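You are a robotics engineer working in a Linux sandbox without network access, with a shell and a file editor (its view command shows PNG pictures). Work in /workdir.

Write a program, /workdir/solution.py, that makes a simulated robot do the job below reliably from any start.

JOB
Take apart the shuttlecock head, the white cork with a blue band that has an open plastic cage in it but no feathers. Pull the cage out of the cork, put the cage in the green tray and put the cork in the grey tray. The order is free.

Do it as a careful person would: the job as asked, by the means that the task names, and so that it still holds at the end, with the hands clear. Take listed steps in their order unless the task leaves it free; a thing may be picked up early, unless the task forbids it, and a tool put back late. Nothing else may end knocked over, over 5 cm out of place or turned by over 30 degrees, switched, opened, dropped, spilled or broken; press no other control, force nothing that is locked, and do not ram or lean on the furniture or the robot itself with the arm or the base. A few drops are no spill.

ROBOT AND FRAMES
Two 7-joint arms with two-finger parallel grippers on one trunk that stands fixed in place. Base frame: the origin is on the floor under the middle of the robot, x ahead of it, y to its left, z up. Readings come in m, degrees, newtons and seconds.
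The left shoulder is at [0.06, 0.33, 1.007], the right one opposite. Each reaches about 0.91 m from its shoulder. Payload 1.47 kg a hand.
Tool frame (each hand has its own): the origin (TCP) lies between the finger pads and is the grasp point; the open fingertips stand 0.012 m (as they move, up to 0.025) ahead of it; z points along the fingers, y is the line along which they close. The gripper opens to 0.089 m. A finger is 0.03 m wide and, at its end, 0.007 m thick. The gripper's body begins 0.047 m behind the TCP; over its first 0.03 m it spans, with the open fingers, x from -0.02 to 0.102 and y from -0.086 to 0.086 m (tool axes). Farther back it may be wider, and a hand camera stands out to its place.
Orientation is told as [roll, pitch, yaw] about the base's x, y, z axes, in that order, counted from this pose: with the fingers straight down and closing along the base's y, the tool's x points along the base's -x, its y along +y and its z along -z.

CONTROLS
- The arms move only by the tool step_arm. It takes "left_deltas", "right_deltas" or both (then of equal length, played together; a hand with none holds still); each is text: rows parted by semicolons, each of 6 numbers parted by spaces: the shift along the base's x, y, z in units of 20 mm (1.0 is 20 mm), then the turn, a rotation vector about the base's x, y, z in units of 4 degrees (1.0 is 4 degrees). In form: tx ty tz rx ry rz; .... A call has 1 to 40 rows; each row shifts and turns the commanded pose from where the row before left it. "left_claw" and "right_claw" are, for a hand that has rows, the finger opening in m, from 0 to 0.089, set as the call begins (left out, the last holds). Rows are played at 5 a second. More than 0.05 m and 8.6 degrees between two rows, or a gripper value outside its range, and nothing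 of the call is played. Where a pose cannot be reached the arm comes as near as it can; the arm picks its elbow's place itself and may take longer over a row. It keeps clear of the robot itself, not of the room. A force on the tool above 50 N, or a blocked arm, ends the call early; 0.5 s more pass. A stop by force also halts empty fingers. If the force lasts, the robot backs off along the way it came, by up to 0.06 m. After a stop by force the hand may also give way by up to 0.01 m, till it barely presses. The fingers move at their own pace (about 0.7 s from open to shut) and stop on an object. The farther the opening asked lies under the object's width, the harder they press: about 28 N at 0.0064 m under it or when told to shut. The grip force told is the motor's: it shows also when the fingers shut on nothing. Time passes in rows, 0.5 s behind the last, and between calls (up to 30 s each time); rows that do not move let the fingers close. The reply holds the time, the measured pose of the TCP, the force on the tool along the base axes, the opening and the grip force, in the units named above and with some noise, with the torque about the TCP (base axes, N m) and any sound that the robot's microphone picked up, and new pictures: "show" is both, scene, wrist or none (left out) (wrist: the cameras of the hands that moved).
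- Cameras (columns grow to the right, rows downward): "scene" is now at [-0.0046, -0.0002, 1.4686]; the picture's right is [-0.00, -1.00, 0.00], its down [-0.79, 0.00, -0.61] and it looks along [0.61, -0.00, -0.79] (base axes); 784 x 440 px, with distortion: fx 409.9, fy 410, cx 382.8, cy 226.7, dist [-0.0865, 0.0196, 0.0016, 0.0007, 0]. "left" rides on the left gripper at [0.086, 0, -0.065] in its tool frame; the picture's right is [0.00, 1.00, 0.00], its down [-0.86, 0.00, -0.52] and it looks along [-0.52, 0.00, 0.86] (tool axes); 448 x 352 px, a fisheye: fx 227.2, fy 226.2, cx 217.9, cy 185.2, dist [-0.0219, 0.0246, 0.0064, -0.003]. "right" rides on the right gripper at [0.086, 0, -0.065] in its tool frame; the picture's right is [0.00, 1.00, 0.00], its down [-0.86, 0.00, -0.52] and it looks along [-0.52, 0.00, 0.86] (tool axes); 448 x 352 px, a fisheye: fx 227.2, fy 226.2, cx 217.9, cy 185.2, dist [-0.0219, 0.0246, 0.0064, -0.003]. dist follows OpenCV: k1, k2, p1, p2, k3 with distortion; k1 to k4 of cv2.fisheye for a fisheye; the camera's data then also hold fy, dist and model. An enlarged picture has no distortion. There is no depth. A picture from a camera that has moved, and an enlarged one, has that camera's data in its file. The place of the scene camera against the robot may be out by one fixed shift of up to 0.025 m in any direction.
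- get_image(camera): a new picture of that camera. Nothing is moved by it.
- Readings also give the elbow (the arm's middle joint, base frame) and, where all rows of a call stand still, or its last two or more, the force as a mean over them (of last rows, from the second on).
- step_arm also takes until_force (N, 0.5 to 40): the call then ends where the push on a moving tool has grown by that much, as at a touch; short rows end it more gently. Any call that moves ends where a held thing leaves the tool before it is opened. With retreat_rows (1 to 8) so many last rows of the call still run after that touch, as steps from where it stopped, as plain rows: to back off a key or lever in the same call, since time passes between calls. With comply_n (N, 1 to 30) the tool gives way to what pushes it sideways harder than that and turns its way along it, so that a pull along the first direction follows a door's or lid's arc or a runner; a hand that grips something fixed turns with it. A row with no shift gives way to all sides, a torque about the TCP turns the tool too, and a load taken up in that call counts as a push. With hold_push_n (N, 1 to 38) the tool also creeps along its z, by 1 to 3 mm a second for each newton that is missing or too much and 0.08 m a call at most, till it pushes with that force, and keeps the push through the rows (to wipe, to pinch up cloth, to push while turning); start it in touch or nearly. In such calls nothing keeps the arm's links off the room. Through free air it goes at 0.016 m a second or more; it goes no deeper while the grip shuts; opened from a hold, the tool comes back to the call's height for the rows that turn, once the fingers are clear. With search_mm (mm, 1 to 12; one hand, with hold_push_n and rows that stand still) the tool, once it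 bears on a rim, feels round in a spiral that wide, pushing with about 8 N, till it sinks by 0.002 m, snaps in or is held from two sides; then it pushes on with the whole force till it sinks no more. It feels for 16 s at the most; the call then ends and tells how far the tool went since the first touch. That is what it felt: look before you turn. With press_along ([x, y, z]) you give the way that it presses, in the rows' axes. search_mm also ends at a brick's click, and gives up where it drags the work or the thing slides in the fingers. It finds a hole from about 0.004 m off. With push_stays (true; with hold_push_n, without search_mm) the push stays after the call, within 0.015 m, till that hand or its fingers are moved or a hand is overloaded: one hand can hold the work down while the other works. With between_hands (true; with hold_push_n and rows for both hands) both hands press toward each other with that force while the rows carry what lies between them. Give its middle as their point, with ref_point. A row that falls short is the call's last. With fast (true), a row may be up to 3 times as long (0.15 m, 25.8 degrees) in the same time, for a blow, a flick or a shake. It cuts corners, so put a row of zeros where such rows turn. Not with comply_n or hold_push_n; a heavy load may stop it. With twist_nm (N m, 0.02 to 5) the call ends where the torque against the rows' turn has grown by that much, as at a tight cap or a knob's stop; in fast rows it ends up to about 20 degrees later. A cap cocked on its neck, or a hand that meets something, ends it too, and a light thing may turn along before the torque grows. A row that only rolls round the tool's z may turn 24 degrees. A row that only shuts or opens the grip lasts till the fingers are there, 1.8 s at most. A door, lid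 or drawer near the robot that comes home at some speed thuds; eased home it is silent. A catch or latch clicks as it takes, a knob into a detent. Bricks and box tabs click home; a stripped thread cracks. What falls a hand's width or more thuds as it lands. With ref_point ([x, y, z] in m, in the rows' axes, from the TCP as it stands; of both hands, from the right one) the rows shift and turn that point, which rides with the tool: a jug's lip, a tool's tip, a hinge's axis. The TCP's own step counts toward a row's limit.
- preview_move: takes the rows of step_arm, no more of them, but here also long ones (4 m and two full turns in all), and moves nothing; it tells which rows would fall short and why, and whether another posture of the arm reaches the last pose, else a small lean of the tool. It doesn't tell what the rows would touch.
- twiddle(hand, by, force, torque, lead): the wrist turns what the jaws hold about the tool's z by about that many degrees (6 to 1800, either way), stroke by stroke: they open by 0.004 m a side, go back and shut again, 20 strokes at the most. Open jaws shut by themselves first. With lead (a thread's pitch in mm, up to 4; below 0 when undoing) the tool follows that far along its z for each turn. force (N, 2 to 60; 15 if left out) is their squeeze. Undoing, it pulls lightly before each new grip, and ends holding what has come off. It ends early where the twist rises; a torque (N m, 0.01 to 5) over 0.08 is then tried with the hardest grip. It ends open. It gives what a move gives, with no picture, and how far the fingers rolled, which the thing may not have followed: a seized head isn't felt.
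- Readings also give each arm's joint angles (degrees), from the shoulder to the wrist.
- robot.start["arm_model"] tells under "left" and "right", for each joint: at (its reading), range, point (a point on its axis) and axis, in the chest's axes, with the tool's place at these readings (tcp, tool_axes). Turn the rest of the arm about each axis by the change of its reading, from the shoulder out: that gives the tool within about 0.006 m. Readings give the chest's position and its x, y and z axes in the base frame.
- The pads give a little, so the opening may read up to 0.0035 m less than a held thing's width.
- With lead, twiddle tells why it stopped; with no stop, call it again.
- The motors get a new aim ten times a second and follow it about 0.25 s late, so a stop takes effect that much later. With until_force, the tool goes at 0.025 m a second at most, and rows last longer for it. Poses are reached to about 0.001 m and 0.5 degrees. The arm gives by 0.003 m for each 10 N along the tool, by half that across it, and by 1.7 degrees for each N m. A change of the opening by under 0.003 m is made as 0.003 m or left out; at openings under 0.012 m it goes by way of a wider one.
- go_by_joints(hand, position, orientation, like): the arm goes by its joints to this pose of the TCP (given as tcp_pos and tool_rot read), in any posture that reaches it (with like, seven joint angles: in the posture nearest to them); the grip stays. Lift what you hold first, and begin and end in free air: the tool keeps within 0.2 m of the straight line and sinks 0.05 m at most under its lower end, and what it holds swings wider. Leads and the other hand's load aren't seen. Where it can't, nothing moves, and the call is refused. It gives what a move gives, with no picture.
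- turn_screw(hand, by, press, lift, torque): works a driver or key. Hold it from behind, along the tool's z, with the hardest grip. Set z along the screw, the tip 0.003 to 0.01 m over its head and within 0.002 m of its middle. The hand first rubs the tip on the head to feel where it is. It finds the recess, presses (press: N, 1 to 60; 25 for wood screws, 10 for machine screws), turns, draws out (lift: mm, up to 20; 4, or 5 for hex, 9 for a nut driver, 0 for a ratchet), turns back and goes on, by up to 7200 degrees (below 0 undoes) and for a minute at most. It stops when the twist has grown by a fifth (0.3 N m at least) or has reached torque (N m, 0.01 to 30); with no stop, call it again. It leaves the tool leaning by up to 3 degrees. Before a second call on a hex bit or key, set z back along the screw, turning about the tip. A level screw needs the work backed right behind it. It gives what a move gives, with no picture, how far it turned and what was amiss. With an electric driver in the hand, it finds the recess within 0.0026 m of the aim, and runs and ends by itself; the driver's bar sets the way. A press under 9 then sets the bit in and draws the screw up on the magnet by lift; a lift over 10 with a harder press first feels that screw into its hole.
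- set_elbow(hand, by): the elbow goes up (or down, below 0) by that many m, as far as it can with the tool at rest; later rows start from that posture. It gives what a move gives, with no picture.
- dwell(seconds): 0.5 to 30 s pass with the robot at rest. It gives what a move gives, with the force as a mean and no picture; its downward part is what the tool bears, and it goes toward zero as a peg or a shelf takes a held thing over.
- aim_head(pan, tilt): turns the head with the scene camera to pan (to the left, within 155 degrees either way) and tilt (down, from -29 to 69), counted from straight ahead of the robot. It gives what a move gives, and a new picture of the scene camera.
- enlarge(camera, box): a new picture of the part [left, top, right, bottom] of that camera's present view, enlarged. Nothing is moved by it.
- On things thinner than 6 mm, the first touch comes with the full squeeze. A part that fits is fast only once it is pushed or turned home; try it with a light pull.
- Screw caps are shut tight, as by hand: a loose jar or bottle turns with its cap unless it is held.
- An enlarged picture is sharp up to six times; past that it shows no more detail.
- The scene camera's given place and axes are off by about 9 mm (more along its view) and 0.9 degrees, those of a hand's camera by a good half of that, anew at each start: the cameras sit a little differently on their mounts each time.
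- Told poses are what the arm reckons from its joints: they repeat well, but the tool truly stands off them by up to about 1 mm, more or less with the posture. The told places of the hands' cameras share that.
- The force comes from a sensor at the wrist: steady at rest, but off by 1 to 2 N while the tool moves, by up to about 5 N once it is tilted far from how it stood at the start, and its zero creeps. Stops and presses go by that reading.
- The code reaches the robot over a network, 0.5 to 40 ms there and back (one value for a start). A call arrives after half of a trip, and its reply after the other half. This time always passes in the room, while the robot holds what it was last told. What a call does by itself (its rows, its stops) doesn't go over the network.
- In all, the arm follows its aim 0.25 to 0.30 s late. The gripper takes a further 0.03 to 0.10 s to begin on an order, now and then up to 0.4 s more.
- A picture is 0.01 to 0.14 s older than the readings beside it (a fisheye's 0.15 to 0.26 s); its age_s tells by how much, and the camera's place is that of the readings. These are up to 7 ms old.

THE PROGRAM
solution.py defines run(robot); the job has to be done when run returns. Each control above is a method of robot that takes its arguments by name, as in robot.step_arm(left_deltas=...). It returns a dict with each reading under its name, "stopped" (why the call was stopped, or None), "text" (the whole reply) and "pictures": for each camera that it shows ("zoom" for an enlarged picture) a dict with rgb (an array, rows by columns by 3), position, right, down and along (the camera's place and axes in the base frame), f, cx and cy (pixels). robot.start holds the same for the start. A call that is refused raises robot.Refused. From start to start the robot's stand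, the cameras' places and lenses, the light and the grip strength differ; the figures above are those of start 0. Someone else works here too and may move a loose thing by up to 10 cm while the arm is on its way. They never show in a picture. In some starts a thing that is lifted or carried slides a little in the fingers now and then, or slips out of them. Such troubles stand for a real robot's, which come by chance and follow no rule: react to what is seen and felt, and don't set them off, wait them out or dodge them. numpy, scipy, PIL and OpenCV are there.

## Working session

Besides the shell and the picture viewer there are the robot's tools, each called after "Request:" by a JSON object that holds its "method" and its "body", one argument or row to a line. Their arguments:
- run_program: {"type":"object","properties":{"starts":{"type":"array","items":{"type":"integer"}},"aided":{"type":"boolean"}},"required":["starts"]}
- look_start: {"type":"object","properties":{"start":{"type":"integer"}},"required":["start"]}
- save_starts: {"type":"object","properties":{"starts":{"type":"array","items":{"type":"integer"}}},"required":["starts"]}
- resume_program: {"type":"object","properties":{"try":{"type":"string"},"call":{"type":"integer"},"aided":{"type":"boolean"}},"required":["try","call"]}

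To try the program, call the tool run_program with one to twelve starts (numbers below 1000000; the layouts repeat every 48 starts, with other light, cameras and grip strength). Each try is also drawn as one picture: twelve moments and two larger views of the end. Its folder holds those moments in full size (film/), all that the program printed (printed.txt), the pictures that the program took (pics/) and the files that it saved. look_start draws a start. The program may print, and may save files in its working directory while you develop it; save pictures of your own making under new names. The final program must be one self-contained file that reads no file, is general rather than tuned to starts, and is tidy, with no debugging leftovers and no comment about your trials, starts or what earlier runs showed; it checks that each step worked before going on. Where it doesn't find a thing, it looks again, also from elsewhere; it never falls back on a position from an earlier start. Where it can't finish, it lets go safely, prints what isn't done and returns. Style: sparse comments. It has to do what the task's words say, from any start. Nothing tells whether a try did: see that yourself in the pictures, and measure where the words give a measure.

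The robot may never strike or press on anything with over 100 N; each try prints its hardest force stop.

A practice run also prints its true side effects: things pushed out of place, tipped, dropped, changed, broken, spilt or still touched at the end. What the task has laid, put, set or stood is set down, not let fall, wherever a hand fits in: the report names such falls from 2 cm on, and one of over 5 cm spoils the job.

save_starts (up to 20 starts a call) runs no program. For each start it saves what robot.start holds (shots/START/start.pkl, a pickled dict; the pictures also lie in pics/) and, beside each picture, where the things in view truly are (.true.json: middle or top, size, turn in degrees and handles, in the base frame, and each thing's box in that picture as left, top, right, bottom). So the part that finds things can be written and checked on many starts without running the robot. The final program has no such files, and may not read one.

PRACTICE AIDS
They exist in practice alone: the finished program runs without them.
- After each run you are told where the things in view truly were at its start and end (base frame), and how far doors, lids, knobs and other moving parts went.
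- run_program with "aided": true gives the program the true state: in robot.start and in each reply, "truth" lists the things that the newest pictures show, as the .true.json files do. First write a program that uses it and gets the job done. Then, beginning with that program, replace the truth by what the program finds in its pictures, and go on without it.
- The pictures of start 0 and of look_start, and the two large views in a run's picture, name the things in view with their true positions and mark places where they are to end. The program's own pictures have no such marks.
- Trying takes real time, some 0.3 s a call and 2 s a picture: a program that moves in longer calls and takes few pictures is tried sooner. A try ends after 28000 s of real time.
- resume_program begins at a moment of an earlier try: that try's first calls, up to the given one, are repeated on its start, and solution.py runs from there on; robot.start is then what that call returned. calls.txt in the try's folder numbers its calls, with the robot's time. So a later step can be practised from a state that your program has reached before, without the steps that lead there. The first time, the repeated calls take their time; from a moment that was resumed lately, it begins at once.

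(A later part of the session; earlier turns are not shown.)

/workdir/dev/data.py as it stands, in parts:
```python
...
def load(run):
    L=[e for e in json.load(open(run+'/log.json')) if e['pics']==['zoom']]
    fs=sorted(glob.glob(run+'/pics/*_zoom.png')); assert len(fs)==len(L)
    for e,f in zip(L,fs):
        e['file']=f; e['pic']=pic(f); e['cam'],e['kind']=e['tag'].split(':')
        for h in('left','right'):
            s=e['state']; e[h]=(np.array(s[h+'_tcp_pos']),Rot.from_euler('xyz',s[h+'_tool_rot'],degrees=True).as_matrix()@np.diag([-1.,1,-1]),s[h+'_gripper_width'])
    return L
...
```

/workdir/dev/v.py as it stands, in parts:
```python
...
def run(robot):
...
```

```bash
cd /workdir && sed -n '331,$p' dev/p3.py; cat dev/wrap.py
```

```text
        if last is not None and kind == "head":
            view = self.rig.look(None, last, 0.09)
            part = self.recognise(view, kind, last, 0.1)
            if part:
                return part, view
        middle = self.work_spot() if last is None else last
        spots = []
        for view, earlier in zip(self.survey(), self.first_survey):
            spots += (blue_spots(view, self.table) if kind == "head"
                      else busy_spots(view, self.table, earlier))
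        spots.sort(key=lambda spot: flat_distance(spot, middle) + (self.level_at(spot) > self.table))
        distinct = []
        for spot in filter(self.within_reach, spots):
            if all(flat_distance(spot, known) > 0.035 for known in distinct):
                distinct.append(spot)
        for spot in distinct[:8]:
            view = self.rig.look(None, spot, 0.09)
            part = self.recognise(view, kind, spot, 0.04)
            if part:
                return part, view
        sweep = [self.work_spot() + [x, y, 0] for x in (0.12, -0.04) for y in (0, 0.18, -0.18)]
        for spot in distinct[:2] + [middle] + sweep:
            hand = min(self.rig.hands, key=lambda h: np.linalg.norm(h.shoulder - spot))
            azimuth = azimuth_of(spot - hand.shoulder)
            pose = Pose(np.append(spot[:2], self.table + 0.11) - 0.07 * direction(azimuth), azimuth, 45)
            if np.isfinite(hand.effort(pose)):
                self.park(self.other(hand))
                self.travel(hand, pose)
                view = self.rig.look(hand, np.append(spot[:2], self.table), 0.13)
                part = self.recognise(view, kind, spot, 0.13)
                if part:
                    return part, view
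        raise Setback(f"the {kind} was not found")

    def measure_load(self, hand):
        """Correct where the cork sits in the fingers from its band."""
        tcp, axes = hand.frame
        held = hand.load.carried_by(tcp, axes)
        view = self.rig.look(hand, held.origin + 0.01 * held.axis, 0.045, see_load=True)
        middle = held.origin + BAND_AT * held.axis
        edges = Edges(view, middle)
        middle, _ = maximise(lambda trials: edges.band(trials - BAND_AT * held.axis, held.axis[None])
                             - 20 * np.linalg.norm(trials - middle, axis=1), middle, [0.012] * 3)
        found, overlap = fit_band(view, lambda p: (p[:3], direction(p[3], p[4])),
                                  [*middle, azimuth_of(held.axis), slope_of(held.axis)],
                                  [0.001, 0.001, 0.001, 20, 20])
        if overlap > 0.6:
            axis = direction(*found[3:])
            hand.load = Part(held.kind, found[:3] - BAND_AT * axis, axis).seen_from(tcp, axes)
        return overlap > 0.6

    # Picking up and laying down

    def work_spot(self):
        """The point on the table between the trays, where both hands reach well."""
        middle = np.mean([tray.middle for tray in self.trays], axis=0)
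        spots = np.array([[middle[0] + x, middle[1] + y, self.table]
                          for x in np.arange(-0.02, 0.12, 0.01) for y in np.arange(-0.06, 0.07, 0.01)])
        room = np.min([-tray.inset(spots) for tray in self.trays], axis=0)
        stretch = np.max([hand.stretch(spots + 0.03 * UP, tool_axes(-90 * hand.side, PULL_TILT))
                          for hand in self.rig.hands], axis=0)
        merit = (np.minimum(room, 0.11) - 3 * np.maximum(stretch - EASY_STRETCH, 0)
                 - 0.2 * flat_distance(spots, middle + [0.04, 0, 0]))
        return spots[merit.argmax()]

    def grasp_cost(self, hand, part, grip, tilt, things):
        pose = grasp_pose(part, grip, tilt, self.level_at(part.origin))
        points = pose.tcp + gripper_points(grip.width + 0.022) @ pose.axes.T
        gap = min(tray.wall_gap(points).min() for tray in self.trays)
        if len(things):
            gap = min(gap, cKDTree(things).query(points)[0].min() - 0.004)
        return (hand.effort(pose) + grip.cost + max(0.006 - gap, 0) / 0.001
                + 3 * self.failed_grips.count((hand, grip)))

    def best_grasp(self, part, things, extra_cost):
        options = [(self.grasp_cost(hand, part, grip, tilt, things) + extra_cost(hand, grip, tilt),
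                    hand, grip, tilt)
                   for hand in self.rig.hands for grip in GRIPS[part.kind]
                   for tilt in (0, 15, 30, 40, 48, 56)]
        cost, *grasp = min(options, key=lambda option: option[0])
        if not np.isfinite(cost):
            raise Setback(f"the {part.kind} is out of reach")
        return grasp

    def pick(self, part, hand, grip, tilt):
        """Look at the part from just above it until it is where it was planned for, and take it."""
        self.park(self.other(hand))
        pose = grasp_pose(part, grip, tilt, self.level_at(part.origin))
        self.travel(hand, pose.shifted(0.05 * UP), 0.05)
        self.rig.set_opening(hand, grip.width + 0.022)
        for _ in range(3):
            middle = part.surface().mean(0)
            view = self.rig.look(hand, middle, 0.07)
            seen = self.recognise(view, part.kind, middle, 0.04, 0.006 if part.kind == "head" else 0)
            if seen is None:
                raise Setback(f"the {part.kind} is no longer where it was seen")
            if abs(seen.axis[2]) > 0.97:
                seen = seen._replace(axis=direction(azimuth_of(part.axis), 0.99 * slope_of(seen.axis)))
            if seen.kind == "head":
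                self.note_table(seen.surface()[:, 2].min() + self.table - self.level_at(middle))
            self.last_seen[part.kind] = seen.origin
            part, planned = seen, pose
            pose = grasp_pose(part, grip, tilt, self.level_at(part.origin))
            if abs(pose.azimuth - planned.azimuth) > 35:
                raise Setback(f"the {part.kind} has turned")
            self.rig.move(hand, pose.shifted(0.045 * UP), step=0.01)
            if flat_distance(pose.tcp, planned.tcp) < 0.012:
                break
        self.rig.settle(hand, pose.shifted(0.045 * UP))
        self.failed_grips.append((hand, grip))
        early = self.lower(hand, pose)
        if early is not None:
            self.rig.move(hand, hand.pose.shifted(0.003 * UP))
            if early > 0.003:
                raise Setback(f"something is in the way of the fingers at the {part.kind}")
        self.rig.grip(hand, part, grip.width)
        self.failed_grips.clear()

    def laying_pose(self, hand, load, azimuth, tilt):
        """The pose in which the load, given in tool axes, rests on the work spot."""
        points = load.surface() @ tool_axes(azimuth, tilt).T
        foot = np.append((points.min(0) + points.max(0))[:2] / 2, points[:, 2].min())
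        return Pose(self.work_spot() - foot, azimuth, tilt)

    def lay_down(self, hand, azimuth):
        pose = self.laying_pose(hand, hand.load, azimuth, hand.pose.tilt)
        pose.tcp[2] = self.table + hand.depth_below(pose) + 0.001
        self.last_seen[hand.load.kind] = self.work_spot()
        self.travel(hand, pose)
        early = self.lower(hand, pose)
        if early is not None and early > 0.018:
            raise Setback("something is in the way between the trays")
        self.rig.release(hand, 0.02)
        self.rig.move(hand, pose.shifted(0.05 * UP), step=0.008)

    def fetch(self, part, things, cost_after):
        """Lay the part on the work spot, turned to an azimuth that cost_after rates well."""
        def best_turn(hand, grip, tilt):
            pose = grasp_pose(part, grip, tilt, self.level_at(part.origin))
            load = part.seen_from(pose.tcp, pose.axes)
            return min((hand.effort(self.laying_pose(hand, load, azimuth, tilt))
                        + cost_after(wrap(azimuth - grip.turn)) + abs(tilt - 40) / 60, azimuth)
                       for azimuth in range(-120, 121, 15))

        hand, grip, tilt = self.best_grasp(part, things, lambda *grasp: best_turn(*grasp)[0])
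        self.pick(part, hand, grip, tilt)
        self.lay_down(hand, best_turn(hand, grip, tilt)[1])
        self.park(hand)

    # The job's steps

    def take_head(self):
        """Get the head into the cork's hand, first laying it nearer if that hand cannot grip it."""
        hand = self.hand_for["cork"]
        head, view = self.find("head")
        things = other_things(view, self.table, head)
        if self.grasp_cost(hand, head, PULLING_GRIP, 45, things) < 3:
            self.pick(head, hand, PULLING_GRIP, 45)
        else:
            self.fetch(head, things, lambda azimuth: (wrap(azimuth + 65 * hand.side) / 45) ** 2)

    def pull_apart(self):
        holder, puller = self.hand_for["cork"], self.hand_for["cage"]
        axes = tool_axes(-90.0 * holder.side, PULL_TILT)
        place = self.work_spot() + 0.036 * UP
        self.last_seen = dict.fromkeys(PROFILE, place)
        hold = Pose(place - axes @ holder.load.origin, *lean_of(axes))
        near = flat_distance(holder.pose.tcp, hold.tcp) < 0.05
        self.travel(holder, hold, 0.015 if near else CARRY_HEIGHT)
        self.rig.move(holder, hold, step=0.008)

        def ring_grip():
            head = holder.load.carried_by(*holder.frame)
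            tcp = head.origin + (RING_START - 0.011 + tip_ahead(2 * RING_RADIUS)) * head.axis
            return head, Pose(tcp, azimuth_of(-head.axis), 90 - slope_of(head.axis))

        head, pose = ring_grip()
        self.rig.set_opening(puller, 0.07)
        self.travel(puller, pose.shifted(0.045 * head.axis))
        seen = self.measure_load(holder)
        head, pose = ring_grip()
        if not seen or not 40 < pose.tilt < 80:
            raise Setback("the head has shifted in the fingers")
        self.rig.move(puller, pose.shifted(0.025 * head.axis), step=0.008)
        self.rig.settle(puller, pose.shifted(0.025 * head.axis))
        if self.rig.move(puller, pose, 0.004, TOUCH_FORCE):
            raise Setback("the fingers bumped on their way to the cage")
        self.rig.grip(puller, head, 2 * RING_RADIUS)
        slack = puller.force
        for distance in (0.035, 0.05, 0.065, 0.08):
            stuck = self.rig.move(puller, pose.shifted(distance * head.axis), 0.003, 40, loaded=True)
            pull = np.linalg.norm(puller.force - slack)
            if pull < 5:
                self.note_apart()
                return
            if stuck or pull > 38:
                break
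        self.rig.move(puller, pose, step=0.005, loaded=True)
        self.rig.release(puller, 0.025)
        raise Setback("the cage did not come out")

    def note_apart(self):
        self.apart = True
        for kind, hand in self.hand_for.items():
            if hand.load:
                hand.load = hand.load._replace(kind=kind)

    def take_apart(self):
        holder, puller = self.hand_for["cork"], self.hand_for["cage"]
        for hand in (puller, holder):
            if hand.load:
                self.withdraw(self.other(hand))
                self.lay_down(hand, hand.pose.azimuth)
                self.park(hand)
        self.take_head()
        if holder.load:
            try:
                self.pull_apart()
            finally:
                if self.rig.popped:
                    self.note_apart()

    def withdraw(self, hand):
        """Take a hand off the head that the other one holds."""
        if flat_distance(hand.pose.tcp, self.other(hand).pose.tcp) < 0.15:
            hand.load = None
            self.rig.set_opening(hand, 0.07)
            self.rig.move(hand, hand.pose.shifted(-0.05 * hand.pose.axes[:, 2]), step=0.01)
        self.park(hand)

    def placing_pose(self, hand, tray):
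        """The pose that sets the load on the tray's floor with the most room around the fingers."""
        load = hand.load.surface()
        points = np.concatenate([load, gripper_points(hand.opening + 0.008)])
        middle = (load.min(0) + load.max(0)) / 2

        def placed(trials):
            axes = tool_axes(trials[:, 2], trials[:, 3])
            offsets = points @ axes.transpose(0, 2, 1)
            tcp = tray.middle + trials[:, :2] @ tray.axes - axes @ middle
            tcp[:, 2] = self.table + TRAY_FLOOR + 0.0015 - offsets[..., 2].min(1)
            return tcp, axes, tcp[:, None] + offsets

        def merit(trials):
            tcp, axes, at = placed(trials)
            return (np.minimum(tray.room(at).min(1), 0.015)
                    - np.maximum(hand.stretch(tcp, axes) - EASY_STRETCH, 0) / 3
                    - 2e-6 * (trials[:, 3] - 30) ** 2 - 3e-7 * trials[:, 2] ** 2)

        best, _ = maximise(merit, [0, 0, 0, 20], [*(tray.half - 0.015), 60, 20], 8, 6000)
        return Pose(placed(best[None])[0][0], *best[2:])

    def place(self, hand, tray):
        self.last_seen[tray.takes] = (hand.pose.tcp + tray.middle) / 2
        self.inspect(tray, 0.085)
        self.last_seen[tray.takes] = tray.middle
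        if tray.takes == "cork":
            self.measure_load(hand)
        pose = self.placing_pose(hand, tray)
        above = pose.shifted((tray.height + 0.008) * UP)
        self.rig.move(hand, above, step=0.01)
        self.rig.settle(hand, above)
        early = self.lower(hand, pose)
        if early is not None and early > 0.015:
            self.rig.move(hand, above, step=0.008)
            raise Setback(f"something is in the way in the {tray.colour} tray")
        self.rig.release(hand, 0.008)
        self.rig.move(hand, above.shifted(0.01 * UP), step=0.006)

    def serve(self, tray):
        """Do the next thing that gets the tray's part into it, and count what it holds."""
        hand = self.hand_for[tray.takes]
        if hand.load:
            self.place(hand, tray)
        self.travel(hand, hand.pose, 0.05)
        self.rig.set_opening(hand, 0.07)
        self.inspect(tray, 0.13)
        tray.served = len(tray.contents) > tray.count_before

    def retrieve(self, tray):
        """Pick up a part that has fallen beside its tray."""
        hand = self.hand_for[tray.takes]
        part, view = self.find(tray.takes)
        if abs(part.axis[2]) > 0.97:
            azimuth = azimuth_of(part.origin - hand.shoulder)
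            part = part._replace(axis=direction(azimuth, 0.99 * slope_of(part.axis)))
        things = other_things(view, self.table, part)
        taker, grip, tilt = self.best_grasp(
            part, things, lambda taker, _, tilt: 4 * (taker is not hand) + abs(tilt - 15) / 30)
        if taker is hand:
            self.pick(part, hand, grip, tilt)
        else:
            self.fetch(part, things, lambda azimuth: 0)

    def next_step(self):
        if not self.ready:
            self.prepare()
        elif not self.apart:
            self.take_apart()
        else:
            for hand in self.rig.hands:
                if hand.load and self.hand_for[hand.load.kind] is not hand:
                    self.lay_down(hand, hand.pose.azimuth)
            waiting = [tray for tray in self.trays[::-1] if not tray.served]
            for tray in sorted(waiting, key=lambda tray: self.hand_for[tray.takes].load is None):
                self.serve(tray)
            for tray in waiting:
                if not tray.served:
                    self.retrieve(tray)
                    break

    def undone(self):
        steps = [] if self.apart else ["the cage is still in the cork"]
        return steps + [f"the {tray.takes} is not in the {tray.colour} tray"
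                        for tray in self.trays if not tray.served]

    def clear(self, hand):
        """Set down whatever the hand still holds and take it out of the way."""
        if hand.load:
            self.lay_down(hand, hand.pose.azimuth)
        self.park(hand)


def run(robot):
    job = Job(robot)
    for _ in range(16):
        try:
            job.next_step()
        except (Setback, robot.Refused) as trouble:
            print("Setback:", trouble)
        if not job.undone():
            break
    for hand in sorted(job.rig.hands, key=lambda hand: hand.load is not None):
        try:
            job.clear(hand)
        except (Setback, robot.Refused) as trouble:
            print("Setback:", trouble)
    print("Not done: " + "; ".join(job.undone()) if job.undone() else "Done.")


# ---------------- development wrapper ----------------
_run = run
def run(robot):
    import json, time, functools, traceback
    np.set_printoptions(precision=4, suppress=True, linewidth=200)
    log = open('log.txt', 'w'); L = []; state = dict(robot.start); n = [0]; stack = []
    def w(*a): print(*a, file=log); log.flush()
    def short(a):
        if isinstance(a, Hand): return a.name
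        if isinstance(a, Tray): return f'<{a.colour} {a.middle} {a.turn:.1f} n={len(a.contents)}>'
        if isinstance(a, (View, Job, Rig)) or callable(a): return '.'
        if isinstance(a, (tuple, list)): return '(' + ' '.join(short(x) for x in a) + ')'
        if isinstance(a, np.ndarray) and a.size > 9: return f'arr{a.shape}'
        if isinstance(a, float): return f'{a:.4f}'
        return str(a)
    def traced(f, pre):
        @functools.wraps(f)
        def g(*a, **k):
            if pre: w('>', f.__name__, *[short(x) for x in a])
            stack.append((f.__name__, a))
            try: r = f(*a, **k)
            except Setback as e:
                w('! SETBACK in', f.__name__, e); raise
            finally: stack.pop()
            if r is not None: w('<', f.__name__, *[short(x) for x in a], '=>', short(r))
            return r
        return g
    for name in 'prepare calibrate find_tray inspect find pick lay_down fetch take_head pull_apart place serve retrieve withdraw note_table'.split():
        setattr(Job, name, traced(getattr(Job, name), True))
    for name in 'recognise measure_load best_grasp placing_pose lower travel'.split():
        setattr(Job, name, traced(getattr(Job, name), False))
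    Tray.fit = traced(Tray.fit, False); Tray.spot = traced(Tray.spot, False)
    for name in 'finger_shift fit_band fit_part'.split(): globals()[name] = traced(globals()[name], False)
    class Proxy:
        start = robot.start; Refused = robot.Refused
        def __getattr__(self, name):
            def call(**k):
                r = FAULT(robot, name, k, stack, state, w) if 'FAULT' in globals() else None
                if r is None: r = getattr(robot, name)(**k)
                state.update(r); n[0] += 1
                if name == 'enlarge':
                    L.append(dict(tag=k['camera'] + ':' + stack[-1][0], truth=r.get('truth'), pics=['zoom'], state={a: b for a, b in state.items() if a.startswith(('left_', 'right_'))}))
                    w(f'  #{n[0]} pic{len(L)-1}', k, [(t['name'], t['centre'], t['tilt']) for t in r.get('truth') or [] if t['name'] in ('head cork', 'stalk frame')])
                else:
                    hs = [h for h in ('left', 'right') if h + '_deltas' in k or k.get('hand') == h]
                    w(f'  #{n[0]}', name, r.get('t'), *[(h[0], r[h + '_tcp_pos'], r[h + '_tool_rot'], r[h + '_force'], r[h + '_gripper_width'], [round(q) for q in r[h + '_joint angles']]) for h in hs])
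                    for l in r['text'].split('\n'):
                        if not l.startswith(('left_', 'right_', 't:', 'chest', 'head pan')) and 'joints allow' not in l: w('  >>', l)
                return r
            return call
    t0 = time.process_time()
    try: _run(Proxy())
    finally:
        w('cpu', time.process_time() - t0); json.dump(L, open('log.json', 'w'))
```

```bash
cd /workdir && ls runs/008_start101 runs/008_start101/film; cut -c1-230 runs/008_start101/log.txt | grep -v "fit_band\|^< spot" | head -150
```

```text
runs/008_start101:
calls.txt
film
film.png
log.json
log.txt
pics
printed.txt
solution.py

runs/008_start101/film:
00_0s.png
01_10s.png
02_20s.png
03_32s.png
04_46s.png
05_58s.png
06_64s.png
07_78s.png
08_90s.png
09_101s.png
10_108s.png
11_122s.png
> prepare .
  #1 go_by_joints 3.0 ('r', [0.5998, -0.4502, 0.9568], [-0.3, 40.0, -170.0], [-0.6, 0.1, 0.4], 0.0888, [-18, 0, 4, 131, 54, 18, -71])
  #2 go_by_joints 5.7 ('l', [0.6001, 0.4509, 0.9565], [-0.1, 39.8, 169.7], [2.2, 1.4, 0.6], 0.0888, [-21, 0, 8, 131, 54, 18, -71])
  #3 step_arm 7.2 ('r', [0.5999, -0.4501, 0.9568], [-0.2, 40.0, -170.3], [-0.3, -0.1, 0.1], 0.0547, [-17, 0, 5, 131, 54, 18, -71])
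  #4 step_arm 8.7 ('l', [0.5998, 0.45, 0.9564], [-0.1, 39.8, 169.8], [2.3, 1.4, 0.5], 0.0547, [-21, 0, 8, 131, 54, 18, -71])
  #5 aim_head 9.9
> calibrate . right
  #6 pic0 {'camera': 'right', 'box': [119, 151, 320, 352]} []
< finger_shift . [ 0.5999 -0.4501  0.9567] [[ 0.7551  0.1707  0.633 ]
 [ 0.1291 -0.9853  0.1117]
 [ 0.6428 -0.0027 -0.766 ]] 0.0547 => ([ 0.0017 -0.0002 -0.0046] 0.4847)
> calibrate . left
  #7 pic1 {'camera': 'left', 'box': [118, 149, 320, 352]} []
< finger_shift . [0.5998 0.45   0.9564] [[ 0.7561 -0.176   0.6303]
 [-0.1361 -0.9844 -0.1116]
 [ 0.6401 -0.0013 -0.7683]] 0.0547 => ([ 0.0034 -0.0028 -0.0009] 0.5481)
  #8 pic2 {'camera': 'scene', 'box': [327, 167, 576, 307]} []
  #9 pic3 {'camera': 'scene', 'box': [189, 167, 438, 307]} []
> find_tray . <grey None 0.0 n=0> (. .)
  #10 pic4 {'camera': 'scene', 'box': [421, 213, 554, 288]} []
< fit <grey [ 0.6436 -0.2576  0.764 ] 0.1 n=0> . [ 0.6512 -0.2938  0.74  ] 90 0.0500 => True
> find_tray . <green None 0.0 n=0> (. .)
  #11 pic5 {'camera': 'scene', 'box': [269, 213, 407, 291]} []
< fit <green [0.6203 0.1205 0.7656] 0.4 n=0> . [0.6442 0.125  0.74  ] 90 0.0500 => True
> inspect . <grey [ 0.6436 -0.2576  0.764 ] 0.1 n=0> 0.1300
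  #12 step_arm 14.5 ('r', [0.6332, -0.2573, 0.8937], [0.3, 0.1, 179.8], [-0.3, 0.1, 0.0], 0.0547, [1, 24, 7, 97, -4, 59, 10])
  #13 pic6 {'camera': 'right', 'box': [83, 22, 353, 292]} []
< fit <grey [ 0.6388 -0.25    0.7476] -0.5 n=0> . [ 0.6436 -0.2576  0.764 ] 25 0.0350 => True
< inspect . <grey [ 0.6388 -0.25    0.7476] -0.5 n=4> 0.1300 => [ 0.6436 -0.2576  0.764 ]
> inspect . <green [0.6203 0.1205 0.7656] 0.4 n=0> 0.1300
  #14 step_arm 19.7 ('l', [0.6098, 0.1202, 0.8956], [0.0, 0.3, -179.9], [0.1, 0.3, 0.2], 0.0547, [6, 27, 18, 94, -9, 60, 27])
  #15 pic7 {'camera': 'left', 'box': [82, 18, 348, 283]} []
< fit <green [0.62   0.1309 0.7506] 0.1 n=0> . [0.6203 0.1205 0.7656] 25 0.0350 => True
< inspect . <green [0.62   0.1309 0.7506] 0.1 n=1> 0.1300 => [0.6203 0.1205 0.7656]
> note_table . 0.7476
> note_table . 0.7506
> take_head .
> find . head
  #16 step_arm 22.7 ('r', [0.5996, -0.4502, 0.9576], [0.3, 40.1, -170.0], [-0.3, 0.2, 0.0], 0.0547, [-18, 0, 6, 132, 54, 17, -71])
  #17 step_arm 26.0 ('l', [0.6002, 0.45, 0.9566], [0.2, 40.3, 170.5], [2.3, 1.4, 0.8], 0.0547, [-19, 0, 7, 131, 55, 18, -71])
  #18 pic8 {'camera': 'scene', 'box': [329, 160, 582, 302]} []
  #19 pic9 {'camera': 'scene', 'box': [189, 160, 443, 302]} []
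  #20 pic10 {'camera': 'scene', 'box': [342, 180, 449, 240]} []
< fit_part . head [ 0.7687 -0.0292  0.7671] 0.7491 0.0000 => (1.4255 (head [ 0.7723 -0.0356  0.7621] [0.087  0.9838 0.1564]))
< recognise . . head [ 0.7691 -0.029   0.7671] 0.0400 => (head [ 0.7723 -0.0356  0.7621] [0.087  0.9838 0.1564])
< find . head => ((head [ 0.7723 -0.0356  0.7621] [0.087  0.9838 0.1564]) .)
> pick . (head [ 0.7723 -0.0356  0.7621] [0.087  0.9838 0.1564]) right (0 -0.0014 0.0260 0.5000) 45
  #21 step_arm 31.0 ('r', [0.7712, -0.0435, 0.8305], [0.3, 45.2, -95.2], [0.4, -0.2, 0.3], 0.0547, [4, 66, 17, 50, 34, 57, -92])
  #22 step_arm 32.3 ('r', [0.7712, -0.0436, 0.8306], [0.3, 45.2, -95.2], [0.0, -0.2, 0.0], 0.048, [4, 66, 17, 50, 34, 57, -92])
  #23 pic11 {'camera': 'right', 'box': [130, 160, 307, 336]} []
< fit_part . head [ 0.7735 -0.0309  0.7671] 0.7491 0.0060 => (1.4206 (head [ 0.7727 -0.036   0.7618] [0.1414 0.9775 0.1564]))
< recognise . . head [ 0.7727 -0.0311  0.7628] 0.0400 0.0060 => (head [ 0.7727 -0.036   0.7618] [0.1414 0.9775 0.1564])
> note_table . 0.7490
  #24 step_arm 34.1 ('r', [0.7712, -0.0441, 0.8256], [0.3, 45.2, -98.2], [0.0, -0.3, -0.1], 0.048, [4, 64, 17, 56, 36, 52, -92])
  #25 step_arm 36.8 ('r', [0.7714, -0.0442, 0.7924], [0.3, 45.2, -98.1], [0.2, 0.0, -0.1], 0.048, [4, 68, 17, 54, 36, 50, -94])
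  #26 step_arm 39.6 ('r', [0.7709, -0.0443, 0.7806], [0.3, 45.2, -98.2], [-0.1, -0.4, -0.4], 0.048, [4, 69, 18, 54, 36, 50, -95])
  #27 step_arm 41.1 ('r', [0.7709, -0.0442, 0.7807], [0.3, 45.2, -98.2], [0.3, -0.5, -0.1], 0.0259, [4, 69, 18, 54, 36, 50, -95])
> pull_apart .
  #28 step_arm 43.2 ('r', [0.7708, -0.0445, 0.824], [0.3, 45.2, -98.2], [0.2, -0.4, -0.2], 0.0259, [4, 64, 18, 56, 35, 52, -92])
  #29 step_arm 45.8 ('r', [0.6688, -0.0731, 0.821], [-0.1, 62.0, -90.7], [0.3, -0.2, -0.5], 0.0259, [-15, 52, 30, 88, 52, 52, -122])
  #30 step_arm 47.3 ('r', [0.6686, -0.0727, 0.8013], [-0.1, 62.0, -90.7], [0.4, -0.6, 0.1], 0.0259, [-15, 55, 30, 87, 52, 51, -124])
  #31 step_arm 48.6 ('l', [0.6002, 0.4499, 0.9566], [0.2, 40.2, 170.4], [2.6, 1.4, 0.7], 0.0701, [-19, 0, 7, 131, 55, 18, -71])
  #32 step_arm 52.5 ('l', [0.6704, 0.0299, 0.8299], [0.7, 64.2, 90.5], [1.0, 2.1, 2.9], 0.0701, [-5, 52, 22, 85, 62, 55, -124])
  #33 pic12 {'camera': 'right', 'box': [139, 159, 301, 322]} []
< measure_load . right => True
  #34 step_arm 54.2 ('l', [0.6702, 0.0129, 0.8192], [0.6, 65.4, 90.5], [1.0, 2.2, 3.2], 0.0701, [-4, 54, 23, 83, 63, 54, -125])
  #35 step_arm 55.3 ('l', [0.6692, 0.0119, 0.8172], [-0.6, 64.9, 89.4], [1.0, 2.3, 3.0], 0.0701, [-4, 54, 23, 84, 63, 53, -126])
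  #36 step_arm 57.6 ('l', [0.6689, -0.0106, 0.8067], [-0.6, 64.9, 89.4], [1.1, 2.1, 3.1], 0.0701, [-2, 56, 23, 82, 63, 51, -126])
  #37 step_arm 59.2 ('l', [0.6694, -0.0103, 0.807], [-0.4, 64.9, 89.4], [1.8, 2.1, 3.4], 0.0384, [-2, 56, 23, 81, 63, 52, -125])
  #38 step_arm 62.5 ('l', [0.6694, 0.0207, 0.8208], [0.1, 65.0, 90.2], [1.0, 1.8, 3.0], 0.0384, [-5, 53, 23, 84, 63, 54, -126])
  >> heard: pop
> serve . <green [0.62   0.1309 0.7506] 0.1 n=1>
> place . left <green [0.62   0.1309 0.7506] 0.1 n=1>
> inspect . <green [0.62   0.1309 0.7506] 0.1 n=1> 0.0850
  #39 step_arm 63.6 ('l', [0.6694, 0.0208, 0.8249], [0.1, 65.0, 90.2], [0.9, 2.1, 3.1], 0.0384, [-5, 53, 23, 84, 63, 54, -125])
  #40 step_arm 67.8 ('l', [0.6099, 0.1298, 0.8453], [-0.1, 0.0, 179.9], [0.3, -0.1, 0.3], 0.0384, [49, 34, -35, 97, 23, 56, 6])
  #41 pic13 {'camera': 'left', 'box': [60, 17, 366, 323]} []
< fit <green [0.6201 0.1304 0.7506] -0.2 n=1> . [0.62   0.1309 0.7506] 25 0.0000 => True
< inspect . <green [0.6201 0.1304 0.7506] -0.2 n=2> 0.0850 => [0.62   0.1309 0.7506]
< placing_pose . left <green [0.6201 0.1304 0.7506] -0.2 n=2> => ([0.6164 0.1014 0.8013] 52.9433 23.3073)
  #42 step_arm 71.9 ('l', [0.616, 0.0997, 0.8437], [-0.2, 23.2, -127.0], [1.0, -0.4, -0.1], 0.0384, [74, 47, -56, 98, 19, 50, 71])
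  #43 step_arm 73.0 ('l', [0.6172, 0.1017, 0.8442], [-0.2, 23.2, -127.0], [1.1, -0.3, 0.0], 0.0384, [74, 47, -56, 98, 19, 49, 71])
  #44 step_arm 75.5 ('l', [0.6166, 0.1016, 0.8128], [0.1, 23.5, -126.9], [1.0, -0.1, 0.2], 0.0384, [73, 49, -53, 99, 20, 45, 71])
  #45 step_arm 78.2 ('l', [0.6166, 0.1019, 0.8014], [0.1, 23.5, -126.9], [0.9, -0.1, 0.1], 0.0384, [72, 50, -52, 99, 21, 44, 71])
  #46 step_arm 79.6 ('l', [0.6166, 0.1019, 0.8014], [0.1, 23.5, -126.9], [1.1, -0.1, 0.0], 0.0464, [72, 50, -52, 99, 21, 44, 71])
  #47 step_arm 82.3 ('l', [0.617, 0.1019, 0.8545], [0.1, 23.5, -126.9], [0.8, 0.0, -0.1], 0.0464, [74, 46, -56, 98, 17, 50, 71])
  #48 step_arm 83.4 ('l', [0.6169, 0.1019, 0.8544], [0.1, 23.5, -126.9], [1.0, 0.0, 0.2], 0.0464, [74, 46, -56, 98, 17, 50, 71])
  #49 step_arm 84.9 ('l', [0.6169, 0.1019, 0.8544], [0.1, 23.5, -126.9], [1.0, -0.2, 0.0], 0.0704, [74, 46, -56, 98, 17, 50, 71])
> inspect . <green [0.6201 0.1304 0.7506] -0.2 n=2> 0.1300
  #50 step_arm 87.7 ('l', [0.6109, 0.1311, 0.8803], [-0.1, 0.0, 179.9], [0.3, 0.0, 0.2], 0.0704, [50, 32, -37, 95, 22, 61, 6])
  #51 pic14 {'camera': 'left', 'box': [83, 19, 349, 284]} []
< fit <green [0.6201 0.1302 0.7506] -0.1 n=2> . [0.6201 0.1304 0.7506] 25 0.0000 => True
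< inspect . <green [0.6201 0.1302 0.7506] -0.1 n=2> 0.1300 => [0.6201 0.1304 0.7506]
> serve . <grey [ 0.6388 -0.25    0.7476] -0.5 n=4>
> place . right <grey [ 0.6388 -0.25    0.7476] -0.5 n=4>
> inspect . <grey [ 0.6388 -0.25    0.7476] -0.5 n=4> 0.0850
  #52 step_arm 90.1 ('r', [0.6686, -0.0728, 0.8273], [-0.1, 62.0, -90.7], [0.1, -0.5, 0.1], 0.0259, [-16, 52, 31, 88, 52, 52, -122])
  #53 step_arm 94.2 ('r', [0.6291, -0.2504, 0.8339], [0.4, 0.0, 179.8], [-0.3, -0.2, 0.1], 0.0259, [29, 31, -25, 101, 15, 52, -2])
  #54 pic15 {'camera': 'right', 'box': [57, 25, 377, 345]} []
< fit <grey [ 0.6383 -0.2494  0.7476] -0.7 n=4> . [ 0.6388 -0.25    0.7476] 25 0.0000 => True
< inspect . <grey [ 0.6383 -0.2494  0.7476] -0.7 n=4> 0.0850 => [ 0.6388 -0.25    0.7476]
  #55 pic16 {'camera': 'right', 'box': [139, 161, 300, 321]} []
< measure_load . right => True
< placing_pose . right <grey [ 0.6383 -0.2494  0.7476] -0.7 n=4> => ([ 0.6175 -0.2726  0.7911] 0.2105 31.2984)
  #56 step_arm 98.7 ('r', [0.6179, -0.2729, 0.8298], [0.2, 31.3, 179.9], [-0.2, -0.1, 0.3], 0.0259, [27, 19, -17, 133, 21, -3, -9])
  #57 step_arm 101.1 ('r', [0.6177, -0.273, 0.8041], [0.1, 31.2, 179.9], [-0.4, -0.1, 0.4], 0.0259, [21, 23, -10, 133, 22, -7, -10])
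  #58 step_arm 103.8 ('r', [0.6177, -0.2729, 0.7923], [0.1, 31.2, 179.9], [-0.5, -0.2, -0.1], 0.0259, [19, 25, -8, 133, 22, -9, -10])
  #59 step_arm 105.1 ('r', [0.6177, -0.2729, 0.7924], [0.2, 31.2, 179.9], [-0.4, -0.1, 0.3], 0.0339, [19, 25, -8, 133, 22, -9, -10])
  #60 step_arm 107.8 ('r', [0.6179, -0.2727, 0.84], [0.2, 31.2, 179.9], [-0.3, 0.0, 0.2], 0.0339, [30, 18, -20, 134, 20, -1, -8])
  #61 step_arm 109.0 ('r', [0.6178, -0.2727, 0.8398], [0.2, 31.2, 179.9], [-0.4, -0.3, 0.2], 0.0339, [30, 18, -20, 134, 20, -1, -8])
  #62 step_arm 110.5 ('r', [0.6178, -0.2727, 0.8398], [0.2, 31.2, 179.9], [-0.4, -0.2, 0.2], 0.0701, [30, 18, -20, 134, 20, -1, -8])
> inspect . <grey [ 0.6383 -0.2494  0.7476] -0.7 n=4> 0.1300
  #63 step_arm 112.4 ('r', [0.6286, -0.25, 0.8783], [0.5, -0.1, 180.0], [-0.3, 0.2, 0.2], 0.0701, [34, 28, -31, 98, 16, 58, -2])
  #64 pic17 {'camera': 'right', 'box': [82, 23, 351, 291]} []
< fit <grey [ 0.6388 -0.2493  0.7476] -0.6 n=4> . [ 0.6383 -0.2494  0.7476] 25 0.0000 => True
< inspect . <grey [ 0.6388 -0.2493  0.7476] -0.6 n=5> 0.1300 => [ 0.6383 -0.2494  0.7476]
  #65 step_arm 116.1 ('r', [0.6008, -0.4507, 0.9581], [0.2, 40.0, -170.1], [0.0, 0.0, 0.6], 0.0701, [20, 0, -33, 131, 54, 18, -70])
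  #66 step_arm 117.4 ('r', [0.6008, -0.4507, 0.9581], [0.2, 40.0, -170.1], [0.0, 0.1, 0.7], 0.0552, [20, 0, -33, 131, 54, 18, -70])
  #67 step_arm 120.5 ('l', [0.6009, 0.4504, 0.9567], [-0.3, 40.1, 169.9], [2.1, 1.4, 0.8], 0.0704, [34, 1, -47, 131, 56, 18, -72])
  #68 step_arm 121.9 ('l', [0.6009, 0.4502, 0.9566], [-0.3, 40.1, 169.9], [2.1, 1.4, 0.9], 0.0552, [34, 1, -47, 131, 56, 18, -72])
cpu 12.422117587
```

View /workdir/runs/008_start101/film.png

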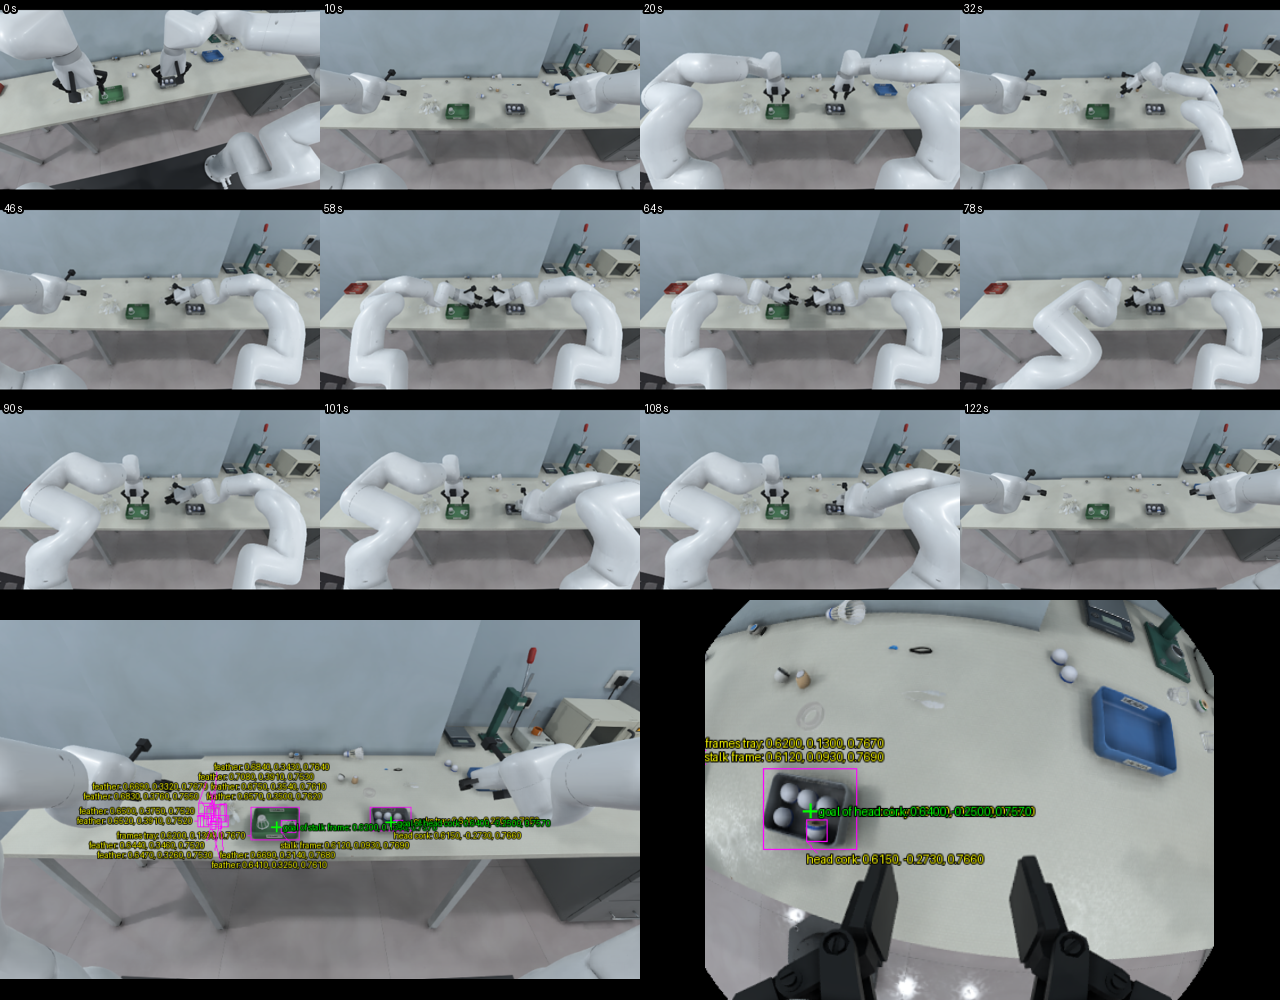

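```bash
cd /workdir && cat dev/data.py dev/ev1.py dev/ev3.py dev/mont.py; ls runs/008_start101/pics | head -30; cat runs/008_start101/printed.txt; head -5 runs/008_start101/calls.txt
```

```text
import json,glob,numpy as np
from PIL import Image
from scipy.spatial.transform import Rotation as Rot
np.set_printoptions(precision=2,suppress=True,linewidth=170)
def pic(f):
    d=json.load(open(f[:-4]+'.json')); d={k:(np.array(v) if isinstance(v,list) else v) for k,v in d.items()}
    d['rgb']=np.array(Image.open(f).convert('RGB')); return d
def load(run):
    L=[e for e in json.load(open(run+'/log.json')) if e['pics']==['zoom']]
    fs=sorted(glob.glob(run+'/pics/*_zoom.png')); assert len(fs)==len(L)
    for e,f in zip(L,fs):
        e['file']=f; e['pic']=pic(f); e['cam'],e['kind']=e['tag'].split(':')
        for h in('left','right'):
            s=e['state']; e[h]=(np.array(s[h+'_tcp_pos']),Rot.from_euler('xyz',s[h+'_tool_rot'],degrees=True).as_matrix()@np.diag([-1.,1,-1]),s[h+'_gripper_width'])
    return L
RUNS=sorted(glob.glob('/workdir/runs/007_*'))
from data import *
from v import *
import v as p1,time
def calib(L):
    C={}
    for e in L:
        if e['kind']=='fingers':
            p,R,w=e[e['cam']]; v=View(e['pic'],e['pic']['position'],camera_axes(e['pic']))
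            s,c=finger_shift(v,p,R,w); C[e['cam']]=(R.T@(v.place-p)-s,s,c)
    return C
def view(e,C):
    if e['cam']=='scene': return View(e['pic'],e['pic']['position'],camera_axes(e['pic']))
    p,R,w=e[e['cam']]; return View(e['pic'],p+R@C[e['cam']][0],camera_axes(e['pic']))
def true_head(e):
    t=[t for t in e['truth'] if t['name']=='head cork'][0]
    a=direction(t['yaw'],90-t['tilt']); return np.array(t['centre'])+0.0015*a,a,t['yaw'],90-t['tilt']
if __name__=='__main__':
  out={}
  for r in RUNS:
    L=load(r); C=calib(L); print(r[-8:],*[(h,c[1]*1000,round(c[2],2)) for h,c in C.items()])
    for e in L:
        if e['kind'] in('hover','meet','corkheld','held'):
            S,a,az,sl=true_head(e); v=view(e,C); B=S+BAND_AT*a
            x,o=fit_band(v,lambda x:(x[:3],direction(x[3],x[4])),np.r_[B+[.002,-.002,.006],az+8,sl-6],[.01,.01,.01,20,20])
            R=e[e['cam']][1]
            out.setdefault(e['tag'],[]).append(np.r_[(x[:3]-B)*1000,x[3]-az,x[4]-sl,o])
  for k,v in out.items(): print(k,len(v),np.mean(v,0),np.std(v,0))
from ev1 import *
out={}
for r in RUNS:
    L=load(r); C=calib(L)
    T={t['name']:t for e in L[::-1] for t in e['truth']}
    for i,e in enumerate(L):
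        v=view(e,C); t0=time.time()
        if e['kind'] in('hover',):
            S=true_head(e)[0]
            for sp in blue_spots(v,0.75):
                f=fit_part(v,'head',sp,.753,0.008 if e['cam']!='scene' else 0)
                if flat_distance(sp,S)>.06: out.setdefault('other',[]).append([f is not None]); continue
                out.setdefault(e['tag'],[]).append(np.r_[(f[1].origin-S)*1000,azimuth_of(f[1].axis),f[0],time.time()-t0] if f else [np.nan]*6)
        if e['kind'] in('tray','trayafter'):
            tr,n=(Tray('green','cage',np.array([.055,.075]),.035),'frames tray') if e['cam']=='left' else (Tray('grey','cork',np.array([.04,.0625]),.03),'corks tray')
            g=np.array(T[n]['centre']); g[2]=.75; d=.03*(e['kind']!='tray')
            p,R,w=e[e['cam']]
            for sg in(1,-1): v.hide(p+(finger_points(w)*[1,sg,1])@R.T)
            ok=tr.fit(v,g+[.02,.01,d/2],25,d); tr.read_contents(v)
            err=[min(flat_distance(c,t['centre']) for t in e['truth'])*1000 for c in tr.contents]
            out.setdefault(e['tag'],[]).append(np.r_[(tr.middle-g)*1000,tr.turn,len(tr.contents),np.median(err),max(err),time.time()-t0])
for k,v in out.items(): print(k,len(v),np.mean(v,0),np.min(v,0),np.max(v,0))
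import sys,glob
from PIL import Image,ImageDraw
# usage: mont.py cols w h files...
c,w,h=map(int,sys.argv[1:4]); fs=sys.argv[4:]
W=Image.new('RGB',(w*c,h*((len(fs)+c-1)//c)))
for i,f in enumerate(fs):
    im=Image.open(f).convert('RGB'); k=min(w/im.width,h/im.height); im=im.resize((int(im.width*k),int(im.height*k)),Image.LANCZOS)
    ImageDraw.Draw(im).text((2,2),'/'.join(f.split('/')[-3::2]),fill=(255,255,0))
    W.paste(im,(w*(i%c),h*(i//c)))
W.save('/workdir/pics/m.png')
000_left.json
000_left.png
000_right.json
000_right.png
000_scene.json
000_scene.png
006_scene.json
006_scene.png
007_zoom.json
007_zoom.png
008_zoom.json
008_zoom.png
009_zoom.json
009_zoom.png
010_zoom.json
010_zoom.png
011_zoom.json
011_zoom.png
012_zoom.json
012_zoom.png
014_zoom.json
014_zoom.png
017_zoom.json
017_zoom.png
021_zoom.json
021_zoom.png
022_zoom.json
022_zoom.png
023_zoom.json
023_zoom.png
Done.
1 3.0 s go_by_joints
2 5.7 s go_by_joints
3 7.2 s step_arm
4 8.7 s step_arm
5 9.9 s aim_head
```

```bash
cd /workdir && python3 - <<'E'
import sys; sys.path.insert(0,'dev')
from data import *
fs=[]
for r in sorted(glob.glob('runs/008_*')):
    for e in load(r):
        if e['tag']=='left:inspect': fs.append(e['file'])
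print(' '.join(fs))
import subprocess; subprocess.run(['python3','dev/mont.py','3','420','420']+fs)
E
python3 - <<'E'
import pickle
d=pickle.load(open('/workdir/shots/0/start.pkl','rb')); print(d.keys())
E
```

```text
runs/008_start101/pics/017_zoom.png runs/008_start101/pics/050_zoom.png runs/008_start101/pics/063_zoom.png runs/008_start102/pics/017_zoom.png runs/008_start102/pics/052_zoom.png runs/008_start102/pics/064_zoom.png runs/008_start103/pics/017_zoom.png runs/008_start103/pics/076_zoom.png runs/008_start103/pics/088_zoom.png
dict_keys(['stopped', 'text', 't', 'left_tcp_pos', 'left_tool_rot', 'left_force', 'left_ft_torque', 'left_gripper_width', 'left_grasp_force', 'left_joint angles', 'left_elbow', 'right_tcp_pos', 'right_tool_rot', 'right_force', 'right_ft_torque', 'right_gripper_width', 'right_grasp_force', 'right_joint angles', 'right_elbow', 'chest position', 'chest axes', 'head pan, tilt', 'pictures', 'arm_model'])
```

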